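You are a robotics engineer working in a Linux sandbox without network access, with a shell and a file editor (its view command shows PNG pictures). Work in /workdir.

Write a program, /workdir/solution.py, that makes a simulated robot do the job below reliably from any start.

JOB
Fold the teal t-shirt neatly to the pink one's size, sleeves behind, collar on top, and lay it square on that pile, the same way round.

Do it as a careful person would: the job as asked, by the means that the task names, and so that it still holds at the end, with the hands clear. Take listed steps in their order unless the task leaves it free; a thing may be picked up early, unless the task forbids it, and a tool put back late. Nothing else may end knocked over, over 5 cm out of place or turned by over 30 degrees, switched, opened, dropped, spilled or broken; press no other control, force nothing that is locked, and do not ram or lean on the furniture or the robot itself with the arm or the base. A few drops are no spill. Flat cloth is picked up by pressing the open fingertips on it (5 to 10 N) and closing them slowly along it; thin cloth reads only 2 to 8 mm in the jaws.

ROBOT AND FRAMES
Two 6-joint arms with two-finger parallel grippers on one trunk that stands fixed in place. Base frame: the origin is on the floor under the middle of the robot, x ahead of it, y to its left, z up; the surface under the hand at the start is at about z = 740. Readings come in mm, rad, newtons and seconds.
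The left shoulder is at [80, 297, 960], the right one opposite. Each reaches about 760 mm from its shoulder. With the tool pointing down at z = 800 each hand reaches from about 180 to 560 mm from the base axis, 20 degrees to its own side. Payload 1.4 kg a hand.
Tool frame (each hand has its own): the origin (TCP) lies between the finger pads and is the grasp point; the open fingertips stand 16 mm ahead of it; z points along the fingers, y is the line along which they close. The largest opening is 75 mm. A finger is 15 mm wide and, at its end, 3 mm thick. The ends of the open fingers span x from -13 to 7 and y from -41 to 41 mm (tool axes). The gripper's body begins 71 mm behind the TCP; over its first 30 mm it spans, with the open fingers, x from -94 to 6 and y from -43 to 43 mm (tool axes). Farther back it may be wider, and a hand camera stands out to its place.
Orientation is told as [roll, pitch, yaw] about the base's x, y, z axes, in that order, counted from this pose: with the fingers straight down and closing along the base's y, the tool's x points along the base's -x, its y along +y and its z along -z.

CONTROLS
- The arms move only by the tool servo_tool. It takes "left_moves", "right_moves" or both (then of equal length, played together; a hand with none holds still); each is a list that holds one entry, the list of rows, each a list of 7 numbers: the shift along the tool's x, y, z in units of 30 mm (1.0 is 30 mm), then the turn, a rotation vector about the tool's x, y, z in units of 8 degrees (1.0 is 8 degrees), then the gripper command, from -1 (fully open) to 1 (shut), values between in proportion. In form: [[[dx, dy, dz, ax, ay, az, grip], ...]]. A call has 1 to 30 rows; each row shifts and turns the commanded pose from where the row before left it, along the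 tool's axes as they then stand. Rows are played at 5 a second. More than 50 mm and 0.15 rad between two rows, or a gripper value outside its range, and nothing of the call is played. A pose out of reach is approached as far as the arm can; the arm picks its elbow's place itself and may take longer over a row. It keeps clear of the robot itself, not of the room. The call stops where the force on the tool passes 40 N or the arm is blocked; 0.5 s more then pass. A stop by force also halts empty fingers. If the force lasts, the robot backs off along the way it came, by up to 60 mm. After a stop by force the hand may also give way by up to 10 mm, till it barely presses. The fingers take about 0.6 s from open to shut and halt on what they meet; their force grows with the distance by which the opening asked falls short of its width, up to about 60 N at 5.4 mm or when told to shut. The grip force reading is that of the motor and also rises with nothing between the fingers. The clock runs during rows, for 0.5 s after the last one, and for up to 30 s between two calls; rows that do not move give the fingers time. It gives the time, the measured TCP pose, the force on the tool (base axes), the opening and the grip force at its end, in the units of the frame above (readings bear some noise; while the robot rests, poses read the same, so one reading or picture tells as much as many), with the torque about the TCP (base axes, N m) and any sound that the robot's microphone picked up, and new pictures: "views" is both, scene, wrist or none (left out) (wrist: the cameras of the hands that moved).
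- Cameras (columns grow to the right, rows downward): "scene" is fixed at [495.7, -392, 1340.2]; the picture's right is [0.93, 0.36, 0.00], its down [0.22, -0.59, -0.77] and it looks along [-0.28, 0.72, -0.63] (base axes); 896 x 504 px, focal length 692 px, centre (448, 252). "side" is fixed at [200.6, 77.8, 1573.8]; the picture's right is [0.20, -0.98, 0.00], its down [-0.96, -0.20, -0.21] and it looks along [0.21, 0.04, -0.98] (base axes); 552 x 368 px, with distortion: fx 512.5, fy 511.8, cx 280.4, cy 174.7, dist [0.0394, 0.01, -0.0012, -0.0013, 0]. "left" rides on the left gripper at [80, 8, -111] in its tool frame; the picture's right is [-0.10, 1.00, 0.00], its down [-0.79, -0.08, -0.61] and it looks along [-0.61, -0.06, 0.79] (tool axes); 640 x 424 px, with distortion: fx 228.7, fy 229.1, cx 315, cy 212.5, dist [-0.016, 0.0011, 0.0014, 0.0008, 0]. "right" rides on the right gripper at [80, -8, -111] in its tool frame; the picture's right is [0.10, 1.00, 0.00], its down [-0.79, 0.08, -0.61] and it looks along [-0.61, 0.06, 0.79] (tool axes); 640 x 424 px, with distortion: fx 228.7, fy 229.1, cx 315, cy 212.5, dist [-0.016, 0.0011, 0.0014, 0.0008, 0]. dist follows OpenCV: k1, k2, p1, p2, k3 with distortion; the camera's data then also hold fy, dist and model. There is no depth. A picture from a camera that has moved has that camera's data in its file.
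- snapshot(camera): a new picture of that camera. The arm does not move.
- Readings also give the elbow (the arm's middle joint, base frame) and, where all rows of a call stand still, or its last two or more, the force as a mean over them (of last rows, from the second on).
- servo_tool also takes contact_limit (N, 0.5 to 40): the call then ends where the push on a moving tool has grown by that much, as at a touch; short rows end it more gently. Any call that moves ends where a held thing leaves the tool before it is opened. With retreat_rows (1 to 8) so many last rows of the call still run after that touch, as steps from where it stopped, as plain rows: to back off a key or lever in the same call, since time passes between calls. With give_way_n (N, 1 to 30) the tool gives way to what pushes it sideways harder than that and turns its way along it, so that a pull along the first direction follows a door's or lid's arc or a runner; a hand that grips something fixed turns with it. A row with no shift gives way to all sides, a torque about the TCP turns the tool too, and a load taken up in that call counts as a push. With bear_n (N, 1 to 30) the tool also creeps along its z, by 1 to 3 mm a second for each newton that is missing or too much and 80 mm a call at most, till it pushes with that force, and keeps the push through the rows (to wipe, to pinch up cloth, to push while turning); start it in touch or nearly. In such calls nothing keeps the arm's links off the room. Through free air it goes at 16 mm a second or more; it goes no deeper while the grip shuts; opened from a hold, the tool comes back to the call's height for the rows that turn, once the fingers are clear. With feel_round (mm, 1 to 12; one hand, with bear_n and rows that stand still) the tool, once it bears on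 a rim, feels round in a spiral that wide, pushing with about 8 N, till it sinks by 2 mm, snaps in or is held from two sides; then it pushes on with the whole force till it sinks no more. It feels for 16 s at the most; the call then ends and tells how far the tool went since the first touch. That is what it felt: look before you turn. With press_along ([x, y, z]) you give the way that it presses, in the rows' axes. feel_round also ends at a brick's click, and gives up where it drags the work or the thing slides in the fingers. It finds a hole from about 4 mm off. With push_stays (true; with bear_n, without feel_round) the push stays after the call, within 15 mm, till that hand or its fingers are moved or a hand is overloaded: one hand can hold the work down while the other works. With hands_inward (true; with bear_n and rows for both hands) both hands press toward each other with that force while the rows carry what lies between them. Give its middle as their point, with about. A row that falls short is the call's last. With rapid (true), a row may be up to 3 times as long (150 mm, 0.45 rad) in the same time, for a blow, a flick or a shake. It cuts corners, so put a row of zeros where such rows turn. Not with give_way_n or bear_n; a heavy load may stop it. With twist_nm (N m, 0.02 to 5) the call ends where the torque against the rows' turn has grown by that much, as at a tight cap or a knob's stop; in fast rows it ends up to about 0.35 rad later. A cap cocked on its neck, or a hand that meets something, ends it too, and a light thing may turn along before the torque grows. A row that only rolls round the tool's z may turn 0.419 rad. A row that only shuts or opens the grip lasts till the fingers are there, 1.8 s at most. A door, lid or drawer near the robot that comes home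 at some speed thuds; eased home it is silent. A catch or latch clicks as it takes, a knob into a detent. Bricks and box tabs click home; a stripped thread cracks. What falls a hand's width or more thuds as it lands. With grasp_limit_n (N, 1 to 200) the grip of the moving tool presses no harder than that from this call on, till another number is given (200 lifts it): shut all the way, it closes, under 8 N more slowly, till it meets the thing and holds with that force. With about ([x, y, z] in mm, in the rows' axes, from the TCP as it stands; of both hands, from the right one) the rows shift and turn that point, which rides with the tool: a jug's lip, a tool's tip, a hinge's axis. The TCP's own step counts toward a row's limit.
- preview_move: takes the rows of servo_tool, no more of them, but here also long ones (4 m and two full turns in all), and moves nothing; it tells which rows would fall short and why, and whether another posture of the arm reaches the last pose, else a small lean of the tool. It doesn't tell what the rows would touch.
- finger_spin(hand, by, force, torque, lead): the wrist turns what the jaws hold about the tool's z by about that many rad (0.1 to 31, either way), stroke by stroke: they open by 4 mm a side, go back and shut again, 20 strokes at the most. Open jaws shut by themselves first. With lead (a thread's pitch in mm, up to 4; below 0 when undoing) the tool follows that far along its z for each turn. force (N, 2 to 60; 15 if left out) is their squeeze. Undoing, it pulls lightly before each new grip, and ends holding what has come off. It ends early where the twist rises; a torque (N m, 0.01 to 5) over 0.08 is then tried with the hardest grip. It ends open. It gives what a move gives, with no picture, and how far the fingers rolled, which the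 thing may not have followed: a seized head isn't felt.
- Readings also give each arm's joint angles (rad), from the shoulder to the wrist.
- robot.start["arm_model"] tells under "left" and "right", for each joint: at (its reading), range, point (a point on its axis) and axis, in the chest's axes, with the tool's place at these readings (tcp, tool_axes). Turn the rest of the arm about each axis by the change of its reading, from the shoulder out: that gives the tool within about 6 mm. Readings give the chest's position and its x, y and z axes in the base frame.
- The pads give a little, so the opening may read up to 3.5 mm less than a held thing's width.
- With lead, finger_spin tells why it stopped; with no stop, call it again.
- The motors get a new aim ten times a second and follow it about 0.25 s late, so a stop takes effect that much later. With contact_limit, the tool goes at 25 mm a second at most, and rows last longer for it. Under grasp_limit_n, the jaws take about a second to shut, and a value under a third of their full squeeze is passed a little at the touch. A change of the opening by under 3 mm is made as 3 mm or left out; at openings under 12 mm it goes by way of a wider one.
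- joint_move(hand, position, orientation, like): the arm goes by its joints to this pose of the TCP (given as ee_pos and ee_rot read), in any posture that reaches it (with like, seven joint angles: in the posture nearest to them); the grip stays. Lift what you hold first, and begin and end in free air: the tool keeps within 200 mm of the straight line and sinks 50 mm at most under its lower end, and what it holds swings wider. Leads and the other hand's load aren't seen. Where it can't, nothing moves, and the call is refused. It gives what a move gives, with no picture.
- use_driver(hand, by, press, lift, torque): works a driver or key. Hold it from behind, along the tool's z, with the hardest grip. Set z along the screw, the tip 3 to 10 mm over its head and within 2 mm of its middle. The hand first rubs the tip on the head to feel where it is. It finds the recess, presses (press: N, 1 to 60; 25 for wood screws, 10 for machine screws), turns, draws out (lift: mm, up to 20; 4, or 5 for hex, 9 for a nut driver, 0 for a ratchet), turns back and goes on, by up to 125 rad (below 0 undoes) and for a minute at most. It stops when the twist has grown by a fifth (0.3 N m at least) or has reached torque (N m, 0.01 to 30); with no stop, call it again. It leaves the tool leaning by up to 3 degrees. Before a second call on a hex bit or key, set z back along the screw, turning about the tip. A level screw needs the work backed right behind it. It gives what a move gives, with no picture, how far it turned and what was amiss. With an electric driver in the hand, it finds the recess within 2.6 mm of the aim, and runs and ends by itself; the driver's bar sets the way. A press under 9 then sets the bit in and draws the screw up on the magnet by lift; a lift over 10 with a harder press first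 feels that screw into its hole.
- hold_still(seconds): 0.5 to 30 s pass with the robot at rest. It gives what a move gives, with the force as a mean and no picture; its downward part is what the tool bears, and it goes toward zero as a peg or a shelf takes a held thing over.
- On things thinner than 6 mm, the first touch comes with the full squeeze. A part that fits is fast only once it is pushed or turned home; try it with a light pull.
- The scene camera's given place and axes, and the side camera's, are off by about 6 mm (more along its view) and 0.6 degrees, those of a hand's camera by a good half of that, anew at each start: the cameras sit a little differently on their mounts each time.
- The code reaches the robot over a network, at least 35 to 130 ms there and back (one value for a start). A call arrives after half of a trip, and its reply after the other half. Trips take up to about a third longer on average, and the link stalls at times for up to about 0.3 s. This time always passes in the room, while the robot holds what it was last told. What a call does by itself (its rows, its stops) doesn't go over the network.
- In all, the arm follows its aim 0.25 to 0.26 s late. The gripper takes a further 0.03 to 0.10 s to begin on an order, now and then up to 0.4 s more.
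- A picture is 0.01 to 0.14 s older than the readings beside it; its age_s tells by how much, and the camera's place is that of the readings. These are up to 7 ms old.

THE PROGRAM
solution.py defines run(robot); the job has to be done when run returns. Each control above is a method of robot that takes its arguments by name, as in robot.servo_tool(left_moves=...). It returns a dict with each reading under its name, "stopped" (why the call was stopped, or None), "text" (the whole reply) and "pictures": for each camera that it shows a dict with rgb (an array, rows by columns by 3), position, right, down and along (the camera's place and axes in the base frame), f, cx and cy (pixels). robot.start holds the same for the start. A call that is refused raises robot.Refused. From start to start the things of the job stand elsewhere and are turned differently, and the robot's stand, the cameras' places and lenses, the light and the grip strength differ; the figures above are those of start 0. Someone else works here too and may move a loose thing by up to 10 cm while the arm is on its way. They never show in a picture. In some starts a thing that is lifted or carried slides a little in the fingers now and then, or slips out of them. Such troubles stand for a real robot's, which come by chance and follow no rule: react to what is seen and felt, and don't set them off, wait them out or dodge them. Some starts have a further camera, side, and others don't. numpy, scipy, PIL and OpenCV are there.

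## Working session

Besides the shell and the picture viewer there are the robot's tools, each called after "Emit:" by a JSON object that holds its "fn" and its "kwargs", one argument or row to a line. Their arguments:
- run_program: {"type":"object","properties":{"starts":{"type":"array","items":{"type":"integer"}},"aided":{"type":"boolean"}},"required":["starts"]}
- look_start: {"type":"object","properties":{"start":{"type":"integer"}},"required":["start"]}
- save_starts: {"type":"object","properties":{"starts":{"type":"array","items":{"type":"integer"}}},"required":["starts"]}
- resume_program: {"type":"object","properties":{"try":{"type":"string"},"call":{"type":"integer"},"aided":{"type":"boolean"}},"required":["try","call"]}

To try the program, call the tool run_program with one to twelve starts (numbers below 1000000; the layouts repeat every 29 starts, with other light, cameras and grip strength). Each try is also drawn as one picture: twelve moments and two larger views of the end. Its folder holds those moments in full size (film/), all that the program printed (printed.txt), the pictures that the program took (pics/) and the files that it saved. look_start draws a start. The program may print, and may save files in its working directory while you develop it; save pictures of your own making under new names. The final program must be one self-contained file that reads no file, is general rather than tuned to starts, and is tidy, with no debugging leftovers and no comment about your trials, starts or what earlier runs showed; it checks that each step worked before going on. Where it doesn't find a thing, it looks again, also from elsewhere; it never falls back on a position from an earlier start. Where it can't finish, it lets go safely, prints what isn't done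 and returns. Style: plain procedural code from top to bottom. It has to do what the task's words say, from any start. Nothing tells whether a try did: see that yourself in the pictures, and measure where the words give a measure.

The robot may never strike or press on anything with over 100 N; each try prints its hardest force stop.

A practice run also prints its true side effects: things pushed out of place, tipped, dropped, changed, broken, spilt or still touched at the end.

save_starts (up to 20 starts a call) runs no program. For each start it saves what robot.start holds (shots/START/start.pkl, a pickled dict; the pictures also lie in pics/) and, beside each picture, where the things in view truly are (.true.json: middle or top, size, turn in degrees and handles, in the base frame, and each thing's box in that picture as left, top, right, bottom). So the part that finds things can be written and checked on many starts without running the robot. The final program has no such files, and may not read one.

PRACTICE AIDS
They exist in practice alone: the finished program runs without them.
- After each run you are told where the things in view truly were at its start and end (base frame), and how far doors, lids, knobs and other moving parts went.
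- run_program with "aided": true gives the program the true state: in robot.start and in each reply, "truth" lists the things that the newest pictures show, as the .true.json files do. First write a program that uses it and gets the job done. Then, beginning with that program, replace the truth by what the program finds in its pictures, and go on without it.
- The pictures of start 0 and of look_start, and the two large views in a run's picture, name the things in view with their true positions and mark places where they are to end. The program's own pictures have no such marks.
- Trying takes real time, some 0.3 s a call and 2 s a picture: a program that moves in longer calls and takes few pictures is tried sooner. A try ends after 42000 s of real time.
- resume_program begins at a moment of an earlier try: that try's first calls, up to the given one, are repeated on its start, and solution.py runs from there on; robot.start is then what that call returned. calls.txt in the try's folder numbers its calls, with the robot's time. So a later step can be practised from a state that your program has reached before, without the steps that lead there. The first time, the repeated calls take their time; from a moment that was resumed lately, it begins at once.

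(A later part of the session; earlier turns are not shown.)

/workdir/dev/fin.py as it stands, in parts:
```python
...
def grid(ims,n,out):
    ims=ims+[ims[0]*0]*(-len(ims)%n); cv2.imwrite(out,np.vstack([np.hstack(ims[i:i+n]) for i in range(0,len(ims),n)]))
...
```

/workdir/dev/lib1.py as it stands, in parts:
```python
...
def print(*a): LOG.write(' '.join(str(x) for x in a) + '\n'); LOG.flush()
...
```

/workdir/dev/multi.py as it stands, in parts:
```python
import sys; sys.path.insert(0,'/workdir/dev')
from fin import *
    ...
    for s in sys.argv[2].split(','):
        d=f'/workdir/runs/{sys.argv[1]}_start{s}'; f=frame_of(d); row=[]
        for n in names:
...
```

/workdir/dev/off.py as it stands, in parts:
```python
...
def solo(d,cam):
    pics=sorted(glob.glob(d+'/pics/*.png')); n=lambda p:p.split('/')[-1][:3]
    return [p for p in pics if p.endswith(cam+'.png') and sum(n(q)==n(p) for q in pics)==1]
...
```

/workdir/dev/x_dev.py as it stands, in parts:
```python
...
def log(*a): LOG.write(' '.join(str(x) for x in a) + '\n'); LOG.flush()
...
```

View /tmp/a.png

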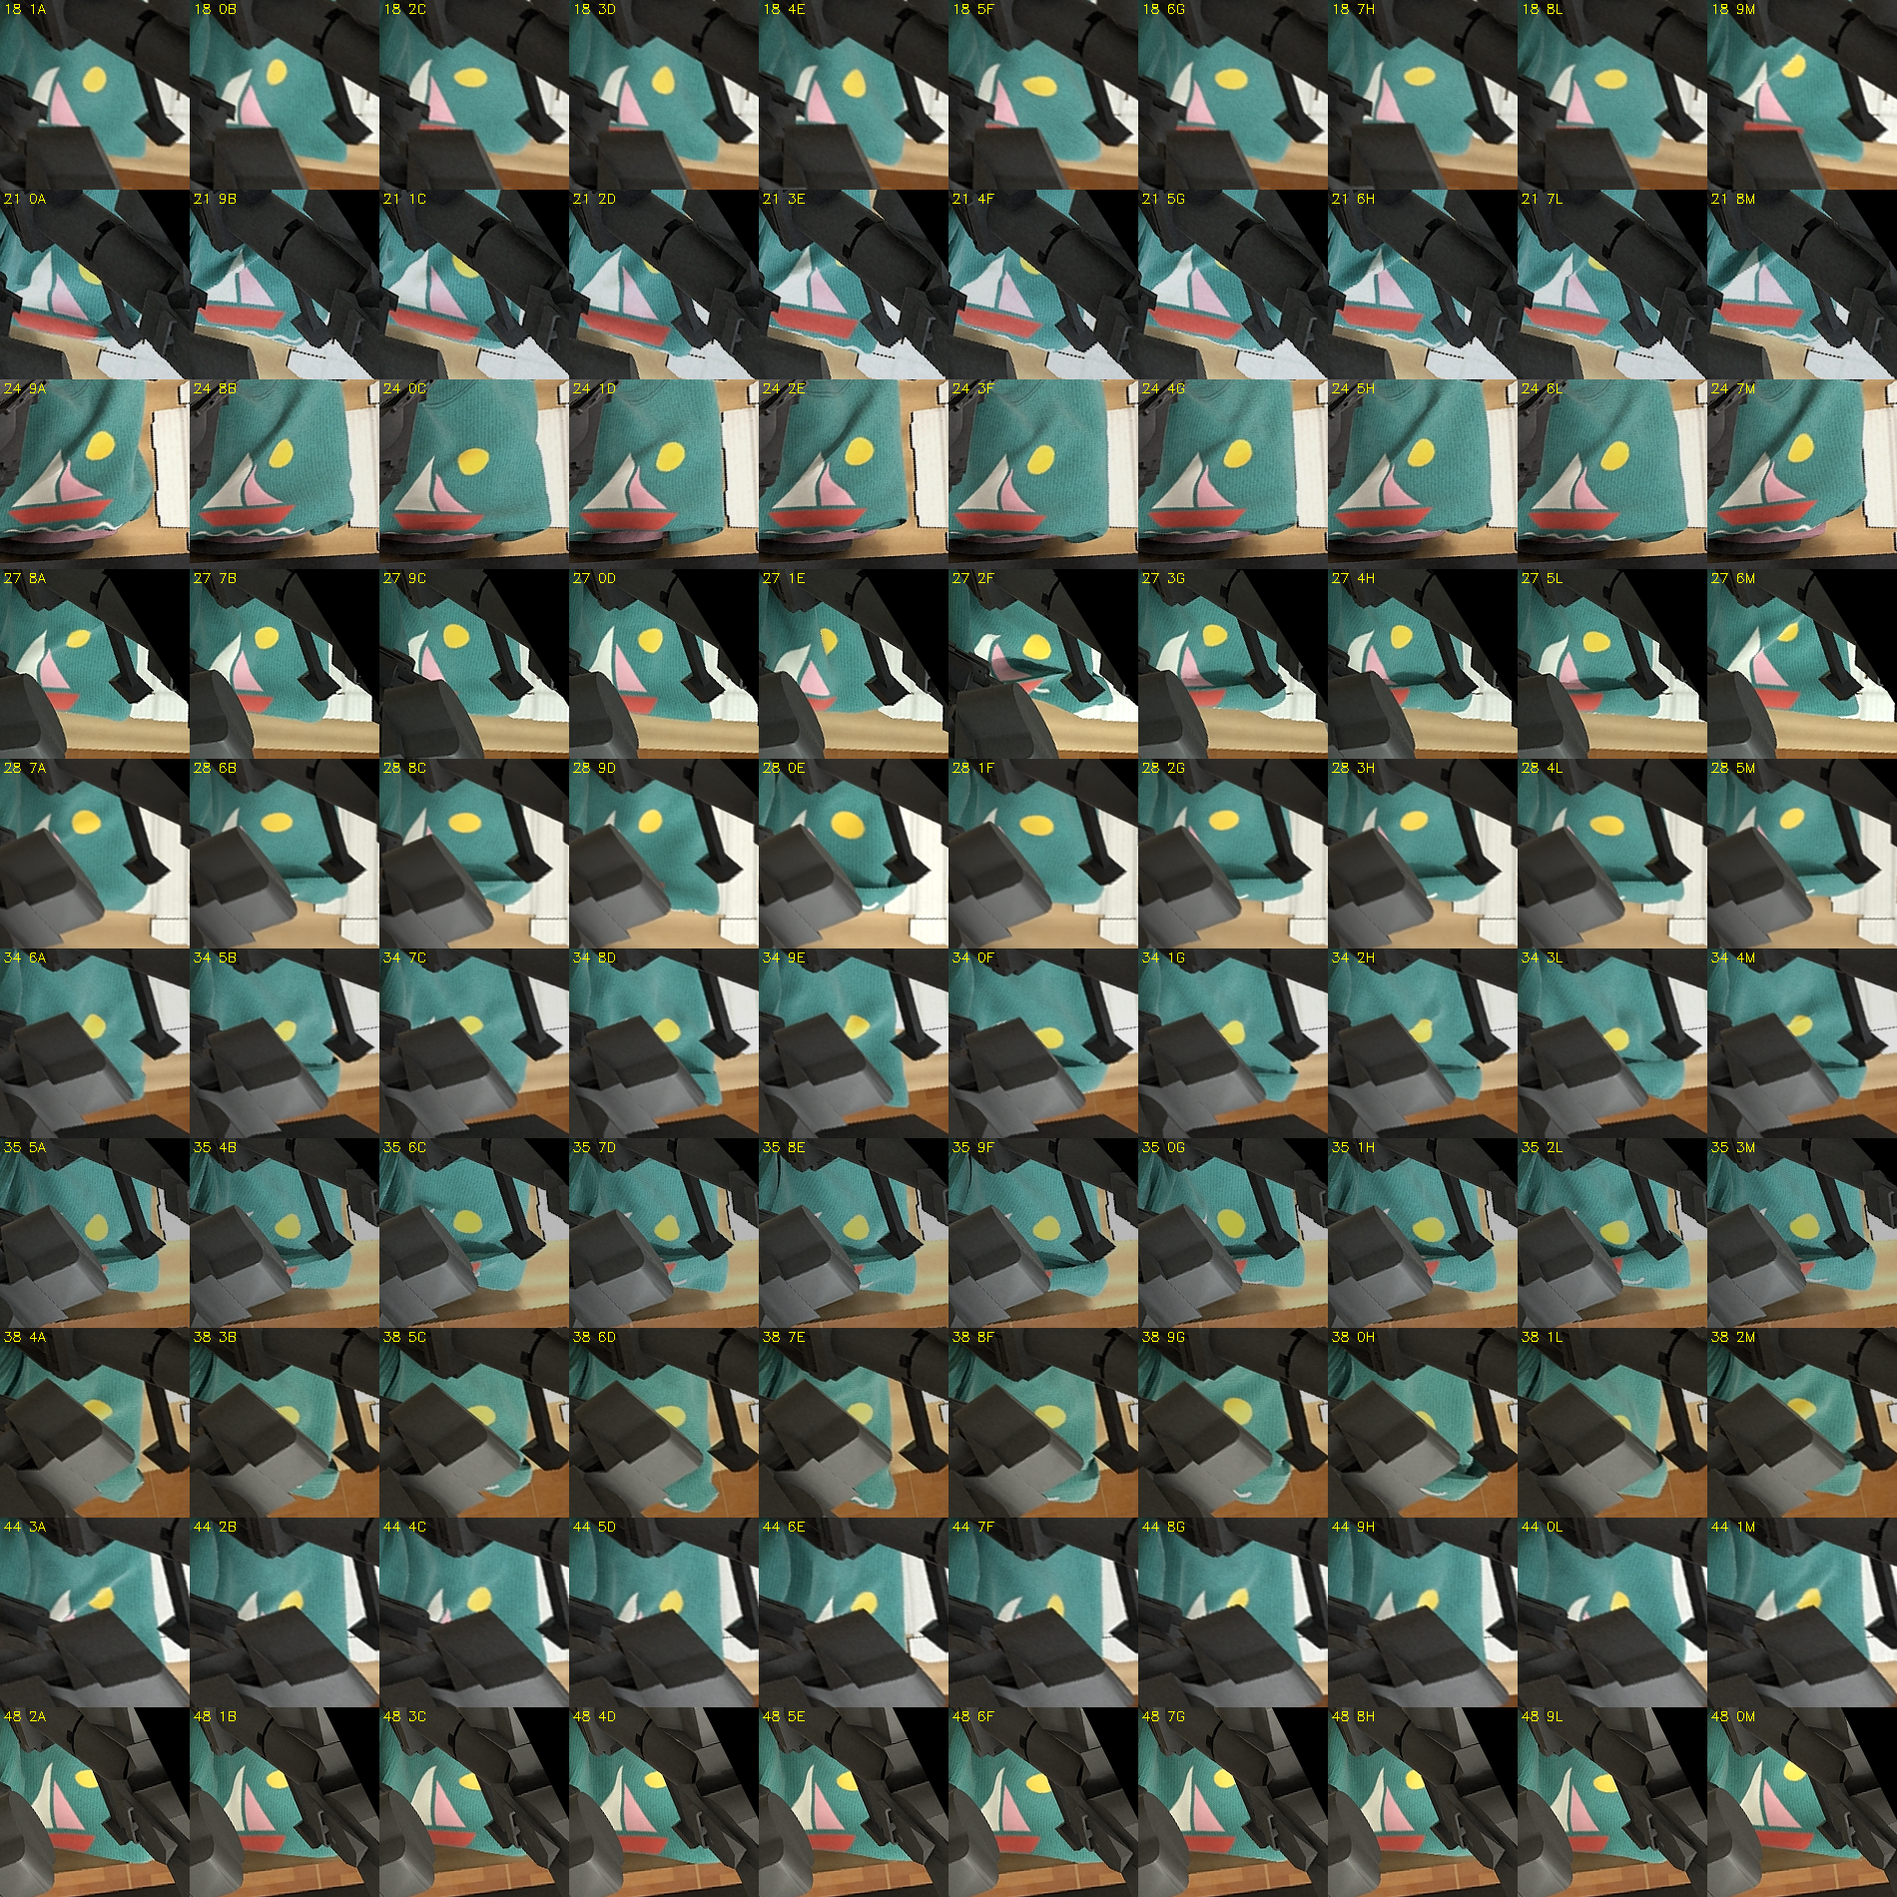

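View /tmp/top.png

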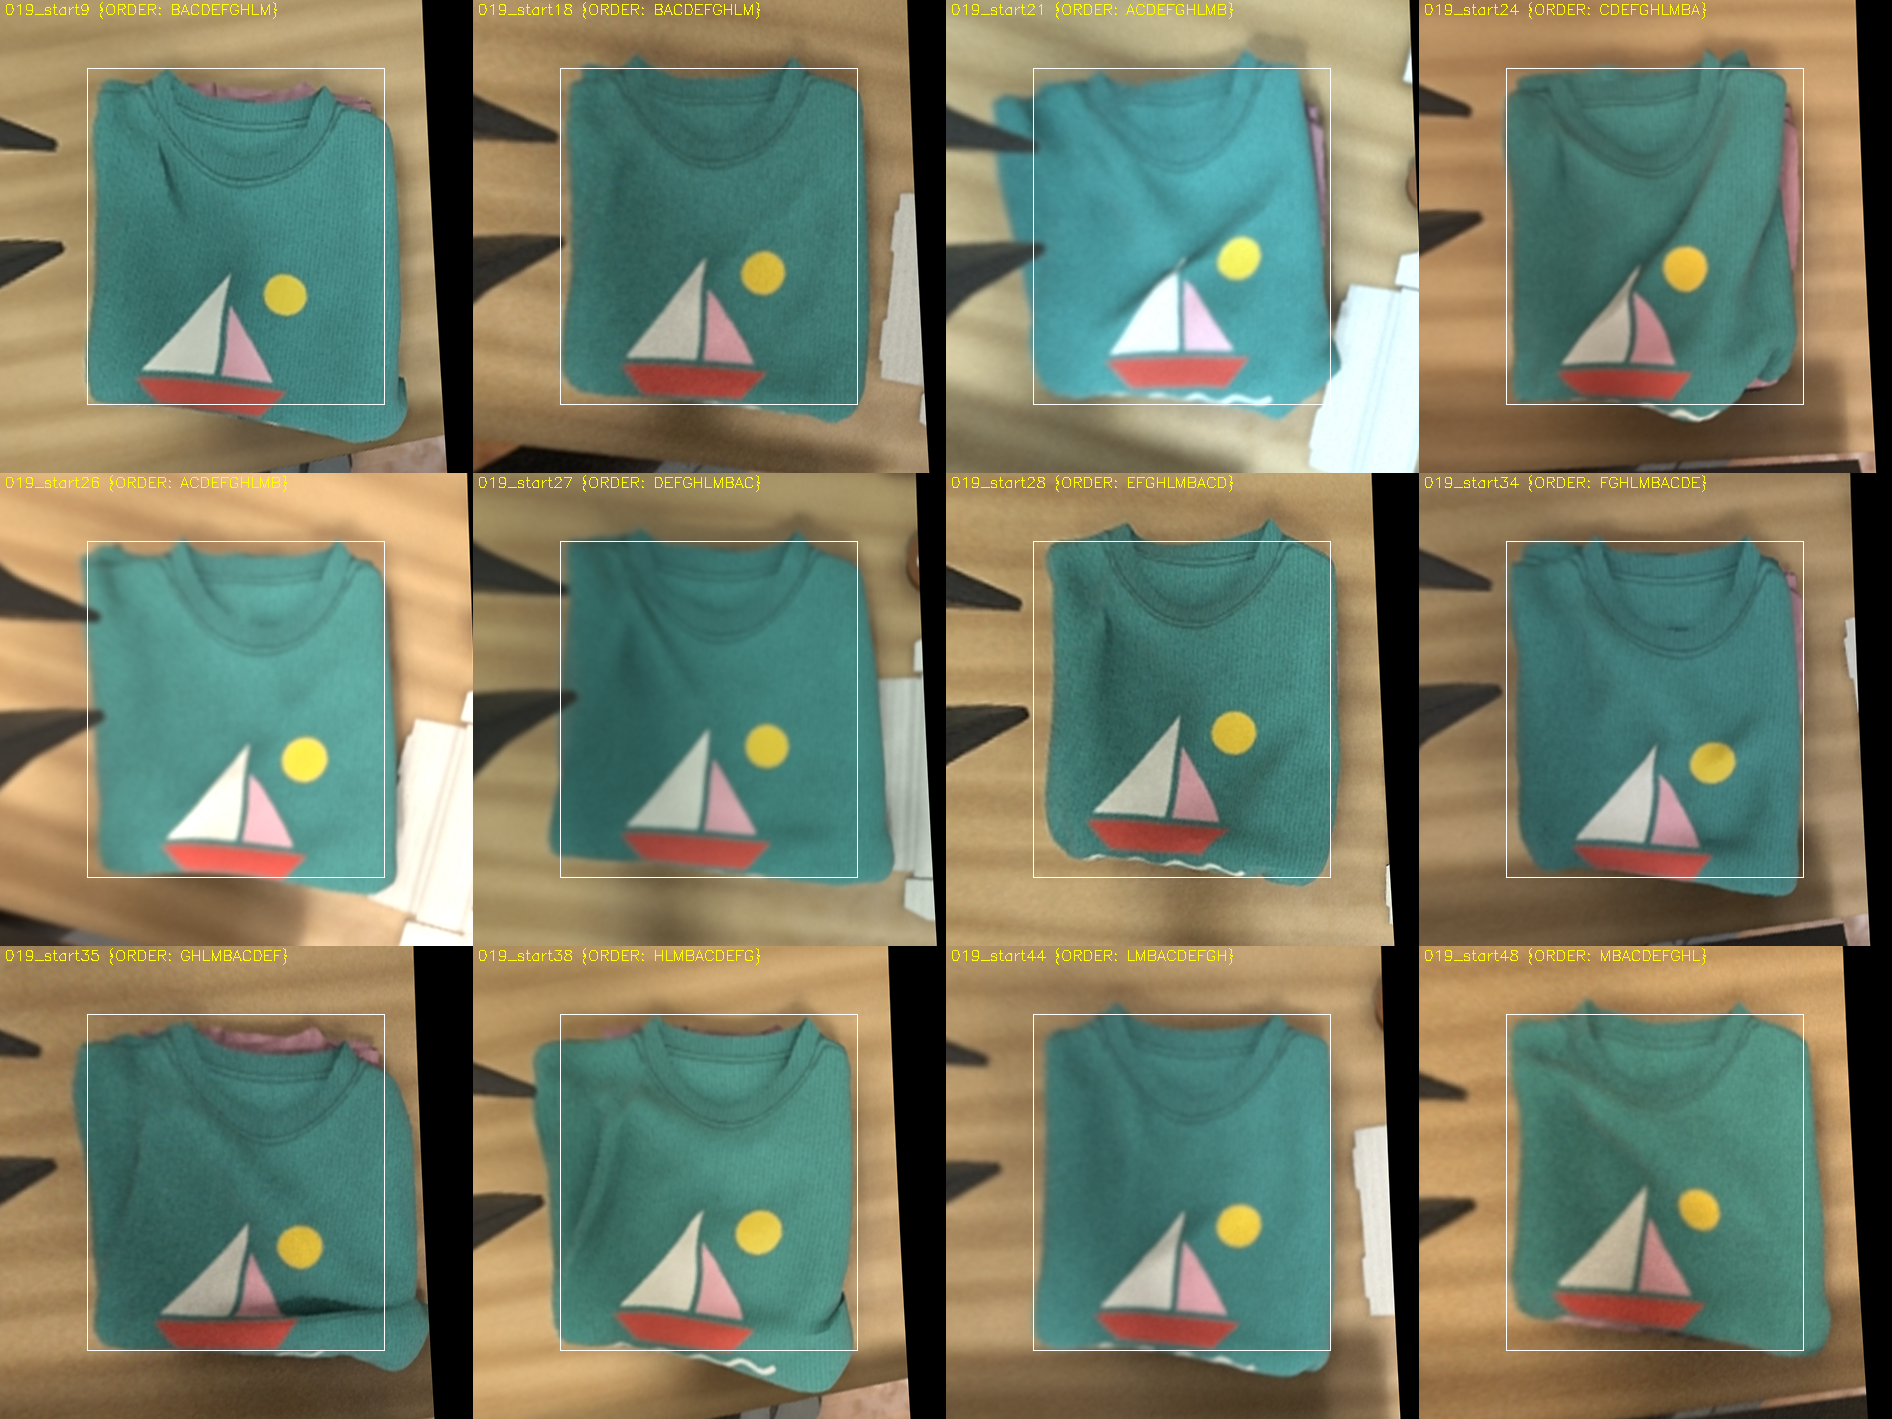

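```bash
cd /workdir; cat > /tmp/q6.py <<'E'
import sys; sys.path.insert(0,'/workdir/dev')
from multi import *
ims=[]
for s in sys.argv[2].split(','):
    d=f'/workdir/runs/{sys.argv[1]}_start{s}'
    for w in ('hang','swing'):
        im=cv2.imread(glob.glob(f'{d}/m_?{sys.argv[3]}_{w}_left.png')[0])[20:380,270:630]; im=(255*(im/max(np.percentile(im,90),1)*0.8).clip(0,1)**0.75).astype(np.uint8); im=cv2.resize(im,(318,318),interpolation=cv2.INTER_AREA); cv2.putText(im,s,(4,18),0,0.7,(0,255,255),2); ims.append(im)
grid(ims,6,'/tmp/a.png')
E
python3 /tmp/q6.py 019 18,24,48,44,9,26,35,38,34,28,27,21 B; for s in 18 24 48 44 9 26 35 38 34 28 27 21; do echo $s $(grep 'lay_on_pile' runs/019_start$s/log.txt | head -2 | sed 's/.*\] w//' | tr '\n' ' ') $(grep '= find_halved' runs/019_start$s/log.txt | tail -1 | cut -c16-90) $(grep 'take_side/pinch/set_f' runs/019_start$s/log.txt | cut -c38-85| tr '\n' ' '); done
```

```text
18 4.0 52.0 5.0 42.5 (array([295.4, 11.4, 0.7]), array([523.7, 27.3, 4. ])) 2 l [301.1 117.7 740.3] [-1. -5. -6.] F [ 1. -1. .4 r [483.8 145. 747.6] [ 3. -39. 24.] F [2.
24 2.7 20.4 4.9 39.3 (array([292.4, -6. , -0.9]), array([517.9, 2. , 2. ])) .5 l [302.1 98.7 741.2] [ 4. -2. -15.] F [ 1. .5 r [495. 117.5 747.6] [ 3. -32. 20.] F [0.
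48 3.2 52.3 5.2 38.8 (array([285.5, 13.1, 2.9]), array([512.1, 28.9, 4. ])) .5 l [289.5 118. 744.6] [-3. -7. -4.] F [-0. 1 .6 r [473. 136.8 745.1] [ 5. -37. 24.] F [0.
44 3.2 56.4 4.8 53.7 (array([295. , -11.7, 2.8]), array([524.3, 12.3, 6. ])) .7 l [297.1 92.2 744.7] [-2. -6. -1.] F [-0. 1 .2 r [486.1 132.6 749.9] [ 4. -31. 23.] F [1.
9 3.8 54.9 5.2 42.5 (array([296.5, 7.8, 0.5]), array([523.1, 27.8, 5. ])) 0 l [302.7 112.4 741.1] [-1. -7. -8.] F [2. 0. 9 .2 r [486.8 152.9 748.7] [ 4. -40. 26.] F [0.
26 4.7 54.7 4.7 55.1 (array([288. , -17.3, -0.1]), array([511.9, -5.3, 3. ])) .0 l [295.2 89. 743.8] [-1. -5. -7.] F [0. 1. .8 r [478.9 119. 745.1] [ 2. -33. 24.] F [1.
35 4.4 59.3 4.8 39.6 (array([295.4, -0.3, -1.5]), array([520. , 3.9, 1. ])) .7 l [304.1 103.6 742.5] [ 1. -3. -11.] F [ 0. .0 r [491.4 124.2 747.1] [ 1. -36. 23.] F [ 1.
38 3.5 54.7 5.9 35.2 (array([301.3, 3.7, 0.8]), array([529.9, 19.6, 4. ])) 4 l [307.8 109.3 742.2] [-1. -8. -9.] F [ 2. -1. .9 r [488.1 141.9 747.6] [ 3. -39. 26.] F [1. .0 r [483.3 139.6 759.7] [ 1. -31. 28.] F [ 1. .3 r [484.3 162.2 749. ] [ 6. -43. 23.] F [2. .4 r [478.5 160.5 756.3] [ 2. -34. 27.] F [ 0. .3 r [466.5 163.3 748.5] [ 4. -40. 25.] F [1.
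34 3.6 57.9 4.6 58.0 (array([293.5, -15.5, -0.2]), array([514. , -7.5, 2. ])) .0 l [300.8 88.3 743.3] [ -2. -6. -13.] F [ 2. .4 r [483.9 112.5 745.4] [ 1. -33. 27.] F [0.
28 3.8 50.1 4.8 46.1 (array([292.6, 13.2, 1.4]), array([527.7, 25.3, 3. ])) .9 l [296.9 118.4 739.4] [-3. -6. -6.] F [ 1. -1 .0 r [478.3 142.3 746. ] [ 3. -43. 27.] F [0.
27 4.6 60.1 5.5 37.3 (array([296.9, -8.8, -0.8]), array([521.5, 3.2, 3. ])) .4 l [307. 96.1 739.8] [ 0. 0. -8.] F [ 1. -0 .2 r [487.2 115.7 746.2] [ 5. -32. 21.] F [1.
21 3.5 51.1 5.9 31.7 (array([292. , -17.3, 1. ]), array([518.1, -9.3, 2. ])) .2 l [295.8 90.7 743.1] [ -1. -7. -11.] F [ 1. .0 r [473.9 117.5 745.3] [ 2. -34. 26.] F [2. .6 r [472. 111.6 757.2] [ -1. -27. 28.] F [-3. .1 r [465.6 123.3 744.4] [ 1. -34. 27.] F [1.
```

View /tmp/a.png

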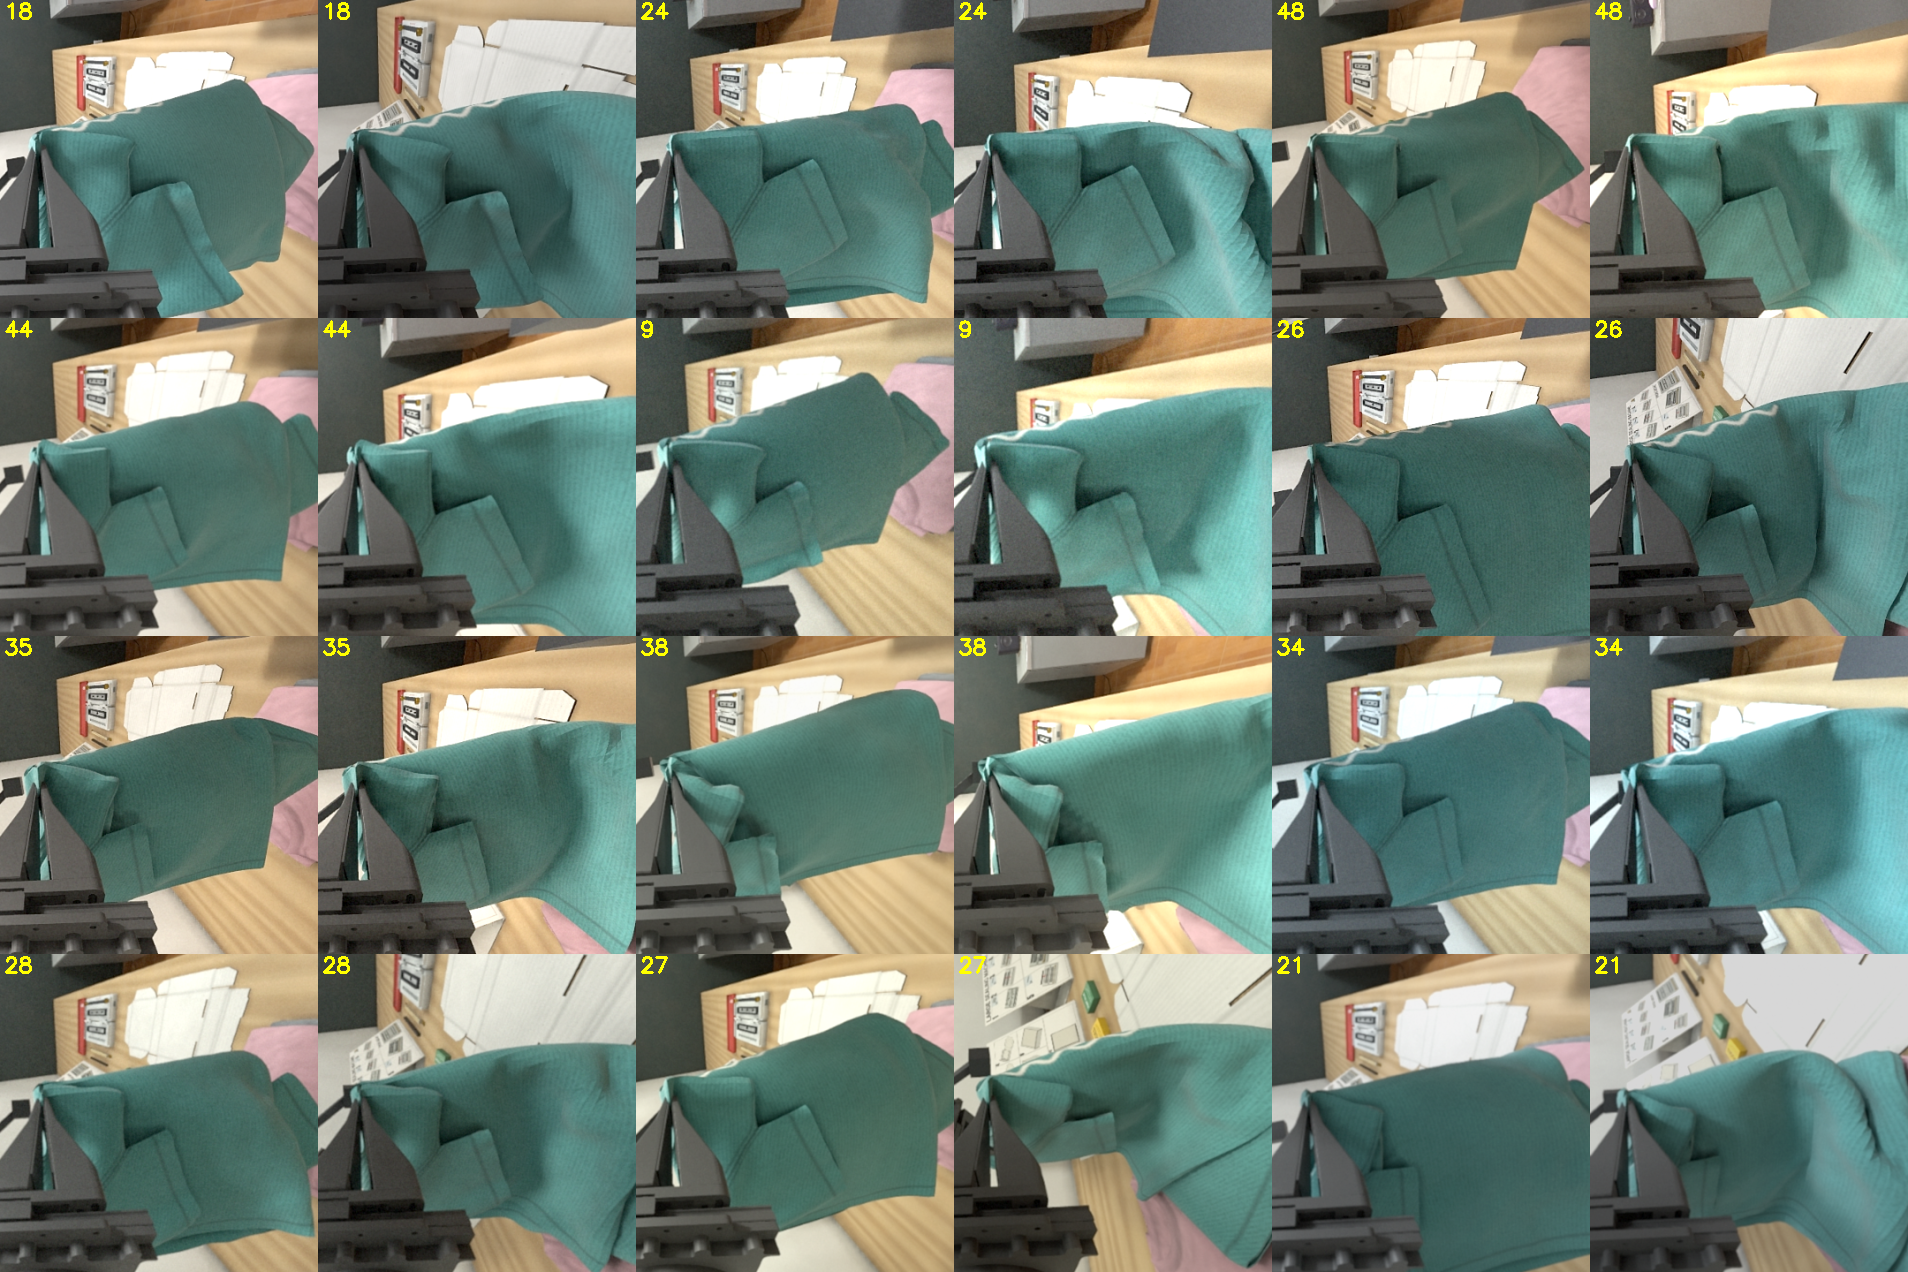

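```bash
cd /workdir; cat > /tmp/q7.py <<'E'
import sys; sys.path.insert(0,'/workdir/dev')
from multi import *
def g(im): return (255*(im/max(np.percentile(im,95),1)*0.85).clip(0,1)**0.75).astype(np.uint8)
ims=[]
for s in '18,24,48,44,9,26,35,38,34,28,27,21'.split(','):
    d=f'/workdir/runs/019_start{s}'
    im=cv2.imread(glob.glob(f'{d}/m_0?_hang_left.png')[0])[130:240,285:425]; im=cv2.resize(g(im),(316,248),interpolation=cv2.INTER_CUBIC); cv2.putText(im,s,(4,18),0,0.7,(0,255,255),2); ims.append(im)
for s in '34,39,55,46,29,45,35,32,38,43,44,48'.split(','):
    d=f'/workdir/runs/018_start{s}'; pics=sorted(glob.glob(d+'/pics/*.png')); n=lambda p:p.split('/')[-1][:3]
    L=[p for p in pics if p.endswith('_left.png') and sum(n(q)==n(p) for q in pics)>=2]
    im=cv2.imread(L[-5])[120:230,240:380]; im=cv2.resize(g(im),(316,248),interpolation=cv2.INTER_CUBIC); cv2.putText(im,'018 '+s,(4,18),0,0.7,(0,255,255),2); ims.append(im)
grid(ims,6,'/tmp/a.png')
E
python3 /tmp/q7.py
```

```text
(no output)
```

View /tmp/a.png

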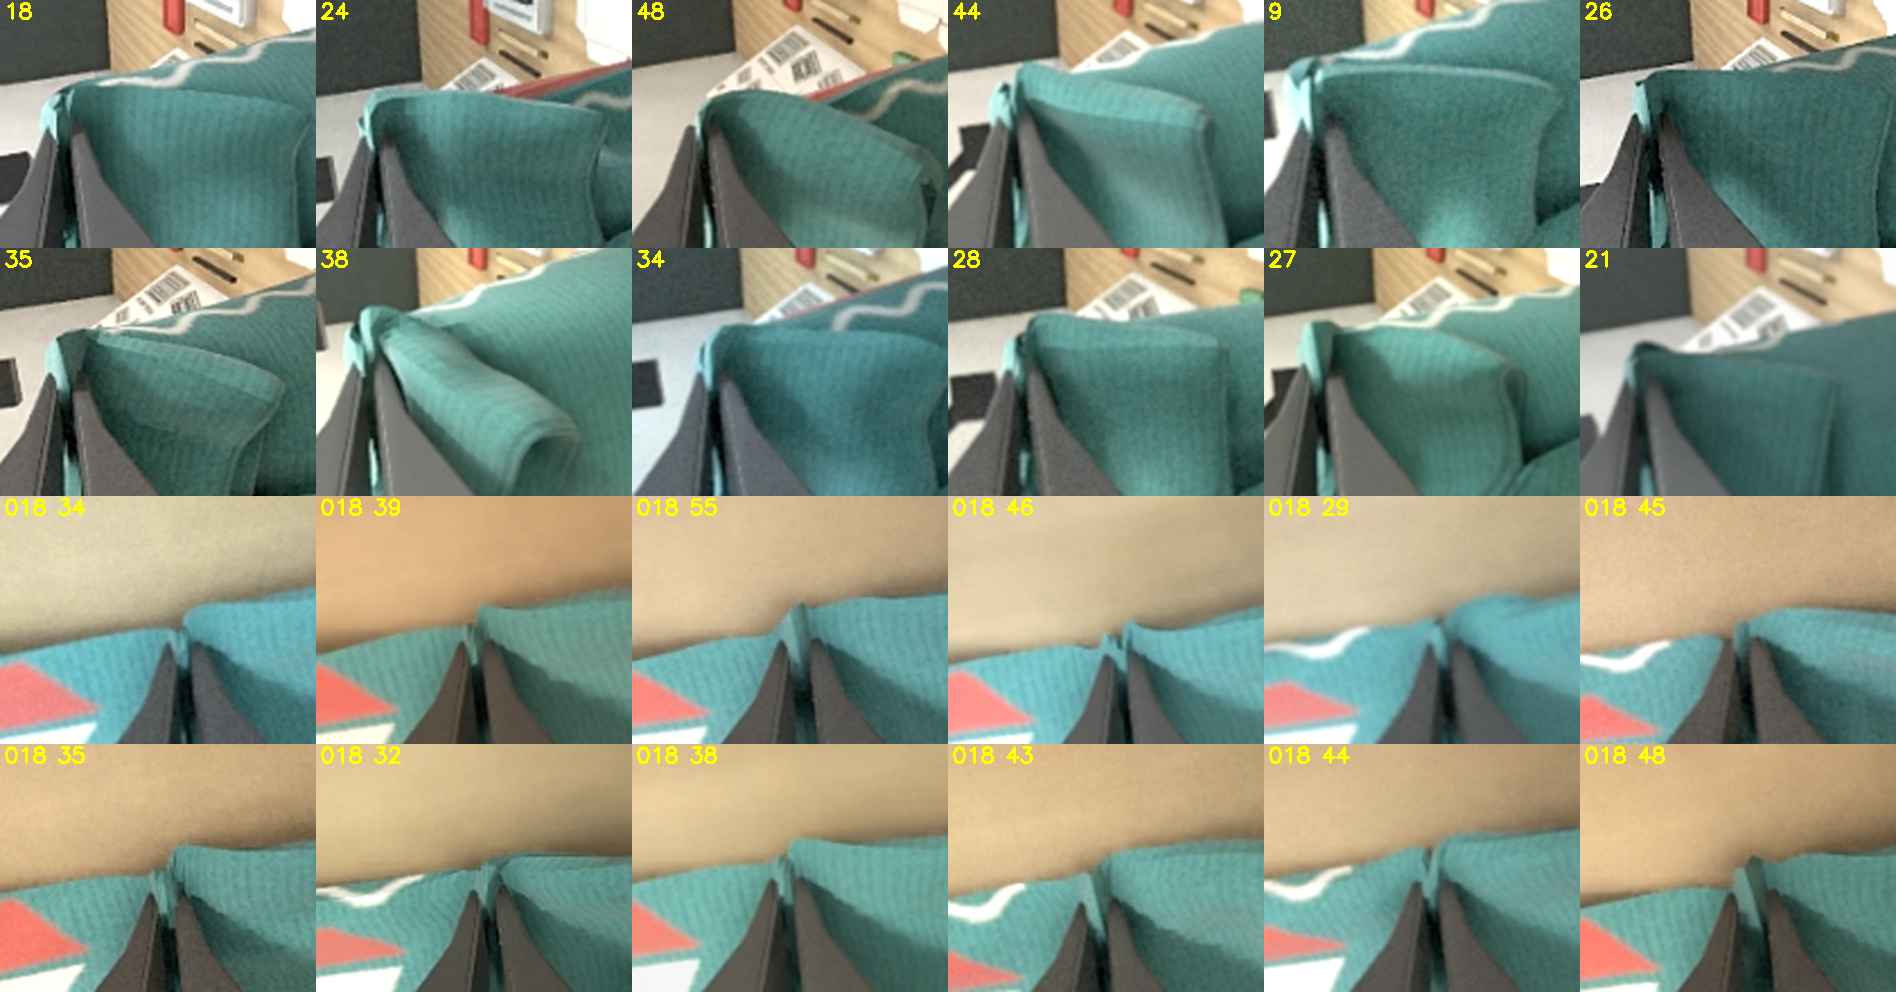

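```bash
cd /workdir; cat > /tmp/q8.py <<'E'
import glob,re,sys,numpy as np
for d in sorted(glob.glob(f'/workdir/runs/{sys.argv[1]}_start*')):
    L=open(d+'/log.txt').read().split('\n'); i=[k for k,l in enumerate(L) if 'halve/let_go/shift' in l][-1]; t=L[i+1]
    c=np.array(eval(t[t.index('[['):t.index(']]')+2]),float); neck=np.array(eval(re.search(r'\]\] (\[.*?\])',t).group(1)))
    fh=[l for l in L if '= find_halved' in l][0]; a=[np.array(x.split(','),float) for x in re.findall(r'array\(\[(.*?)\]',fh)]
    hd=lambda l,r: np.degrees(np.arctan2(-(l-r)[0],(l-r)[1]))
    hem,top=hd(c[0],c[1]),hd(c[3],c[2]); mid=(c[2]+c[3])/2
    print(d[-2:],'hem %.1f top %.1f crease(true) %.1f | seen crease %.1f print %.0f | neck true'%(hem,top,(hem+top)/2,a[0][2],a[1][2]),neck[:2],'seen',a[1][:2].round(),'len %.0f'%(neck[0]-a[0][0]),'hem-neck %.0f'%((c[0,0]+c[1,0])/2-neck[0]),'crease y %.0f  sleeves mid y %.0f hem mid y %.0f'%(a[0][1],mid[1],(c[0,1]+c[1,1])/2),'hemw %.0f'%(c[0,1]-c[1,1]))
E
python3 /tmp/q8.py 018
```

```text
29 hem 5.3 top -0.6 crease(true) 2.3 | seen crease 0.6 print 5 | neck true [523.   0.] seen [515.   6.] len 234 hem-neck -25 crease y -14  sleeves mid y 8 hem mid y -14 hemw 323
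32 hem 1.3 top 4.0 crease(true) 2.7 | seen crease 0.2 print 4 | neck true [532.  14.] seen [527.  11.] len 236 hem-neck -14 crease y -5  sleeves mid y 12 hem mid y 7 hemw 348
34 hem 1.0 top -0.3 crease(true) 0.4 | seen crease 0.8 print 3 | neck true [529.  -6.] seen [522.  -3.] len 234 hem-neck -4 crease y -15  sleeves mid y -8 hem mid y -12 hemw 340
35 hem 4.1 top 4.2 crease(true) 4.2 | seen crease -1.4 print 1 | neck true [523. -10.] seen [518.  -8.] len 224 hem-neck -24 crease y -12  sleeves mid y 10 hem mid y -6 hemw 318
38 hem 1.5 top -7.1 crease(true) -2.8 | seen crease 0.8 print 4 | neck true [530.  32.] seen [519.  26.] len 237 hem-neck -26 crease y 11  sleeves mid y 22 hem mid y 14 hemw 339
39 hem -0.7 top -2.9 crease(true) -1.8 | seen crease 1.6 print 4 | neck true [526.  -7.] seen [526.  -6.] len 228 hem-neck -13 crease y -22  sleeves mid y 16 hem mid y -13 hemw 350
43 hem -1.5 top 3.2 crease(true) 0.8 | seen crease 1.1 print 4 | neck true [537.  15.] seen [527.  16.] len 240 hem-neck -28 crease y -0  sleeves mid y 14 hem mid y 22 hemw 335
44 hem -1.2 top 6.4 crease(true) 2.6 | seen crease 1.7 print 4 | neck true [520.  13.] seen [526.  10.] len 224 hem-neck -14 crease y -6  sleeves mid y 10 hem mid y 10 hemw 343
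45 hem -5.1 top -10.0 crease(true) -7.6 | seen crease -1.8 print 1 | neck true [527.  -9.] seen [520. -10.] len 241 hem-neck -40 crease y -14  sleeves mid y 7 hem mid y 0 hemw 346
46 hem -1.6 top 3.5 crease(true) 0.9 | seen crease 0.0 print 3 | neck true [516.  -9.] seen [518.  -2.] len 224 hem-neck -11 crease y -14  sleeves mid y 2 hem mid y -0 hemw 353
48 hem -0.6 top -0.0 crease(true) -0.3 | seen crease -0.5 print 2 | neck true [530.  33.] seen [516.  31.] len 240 hem-neck -5 crease y 23  sleeves mid y 38 hem mid y 30 hemw 358
55 hem 1.4 top 4.0 crease(true) 2.7 | seen crease 0.3 print 3 | neck true [523.  -7.] seen [518.  -3.] len 232 hem-neck -4 crease y -15  sleeves mid y -7 hem mid y -2 hemw 357
```

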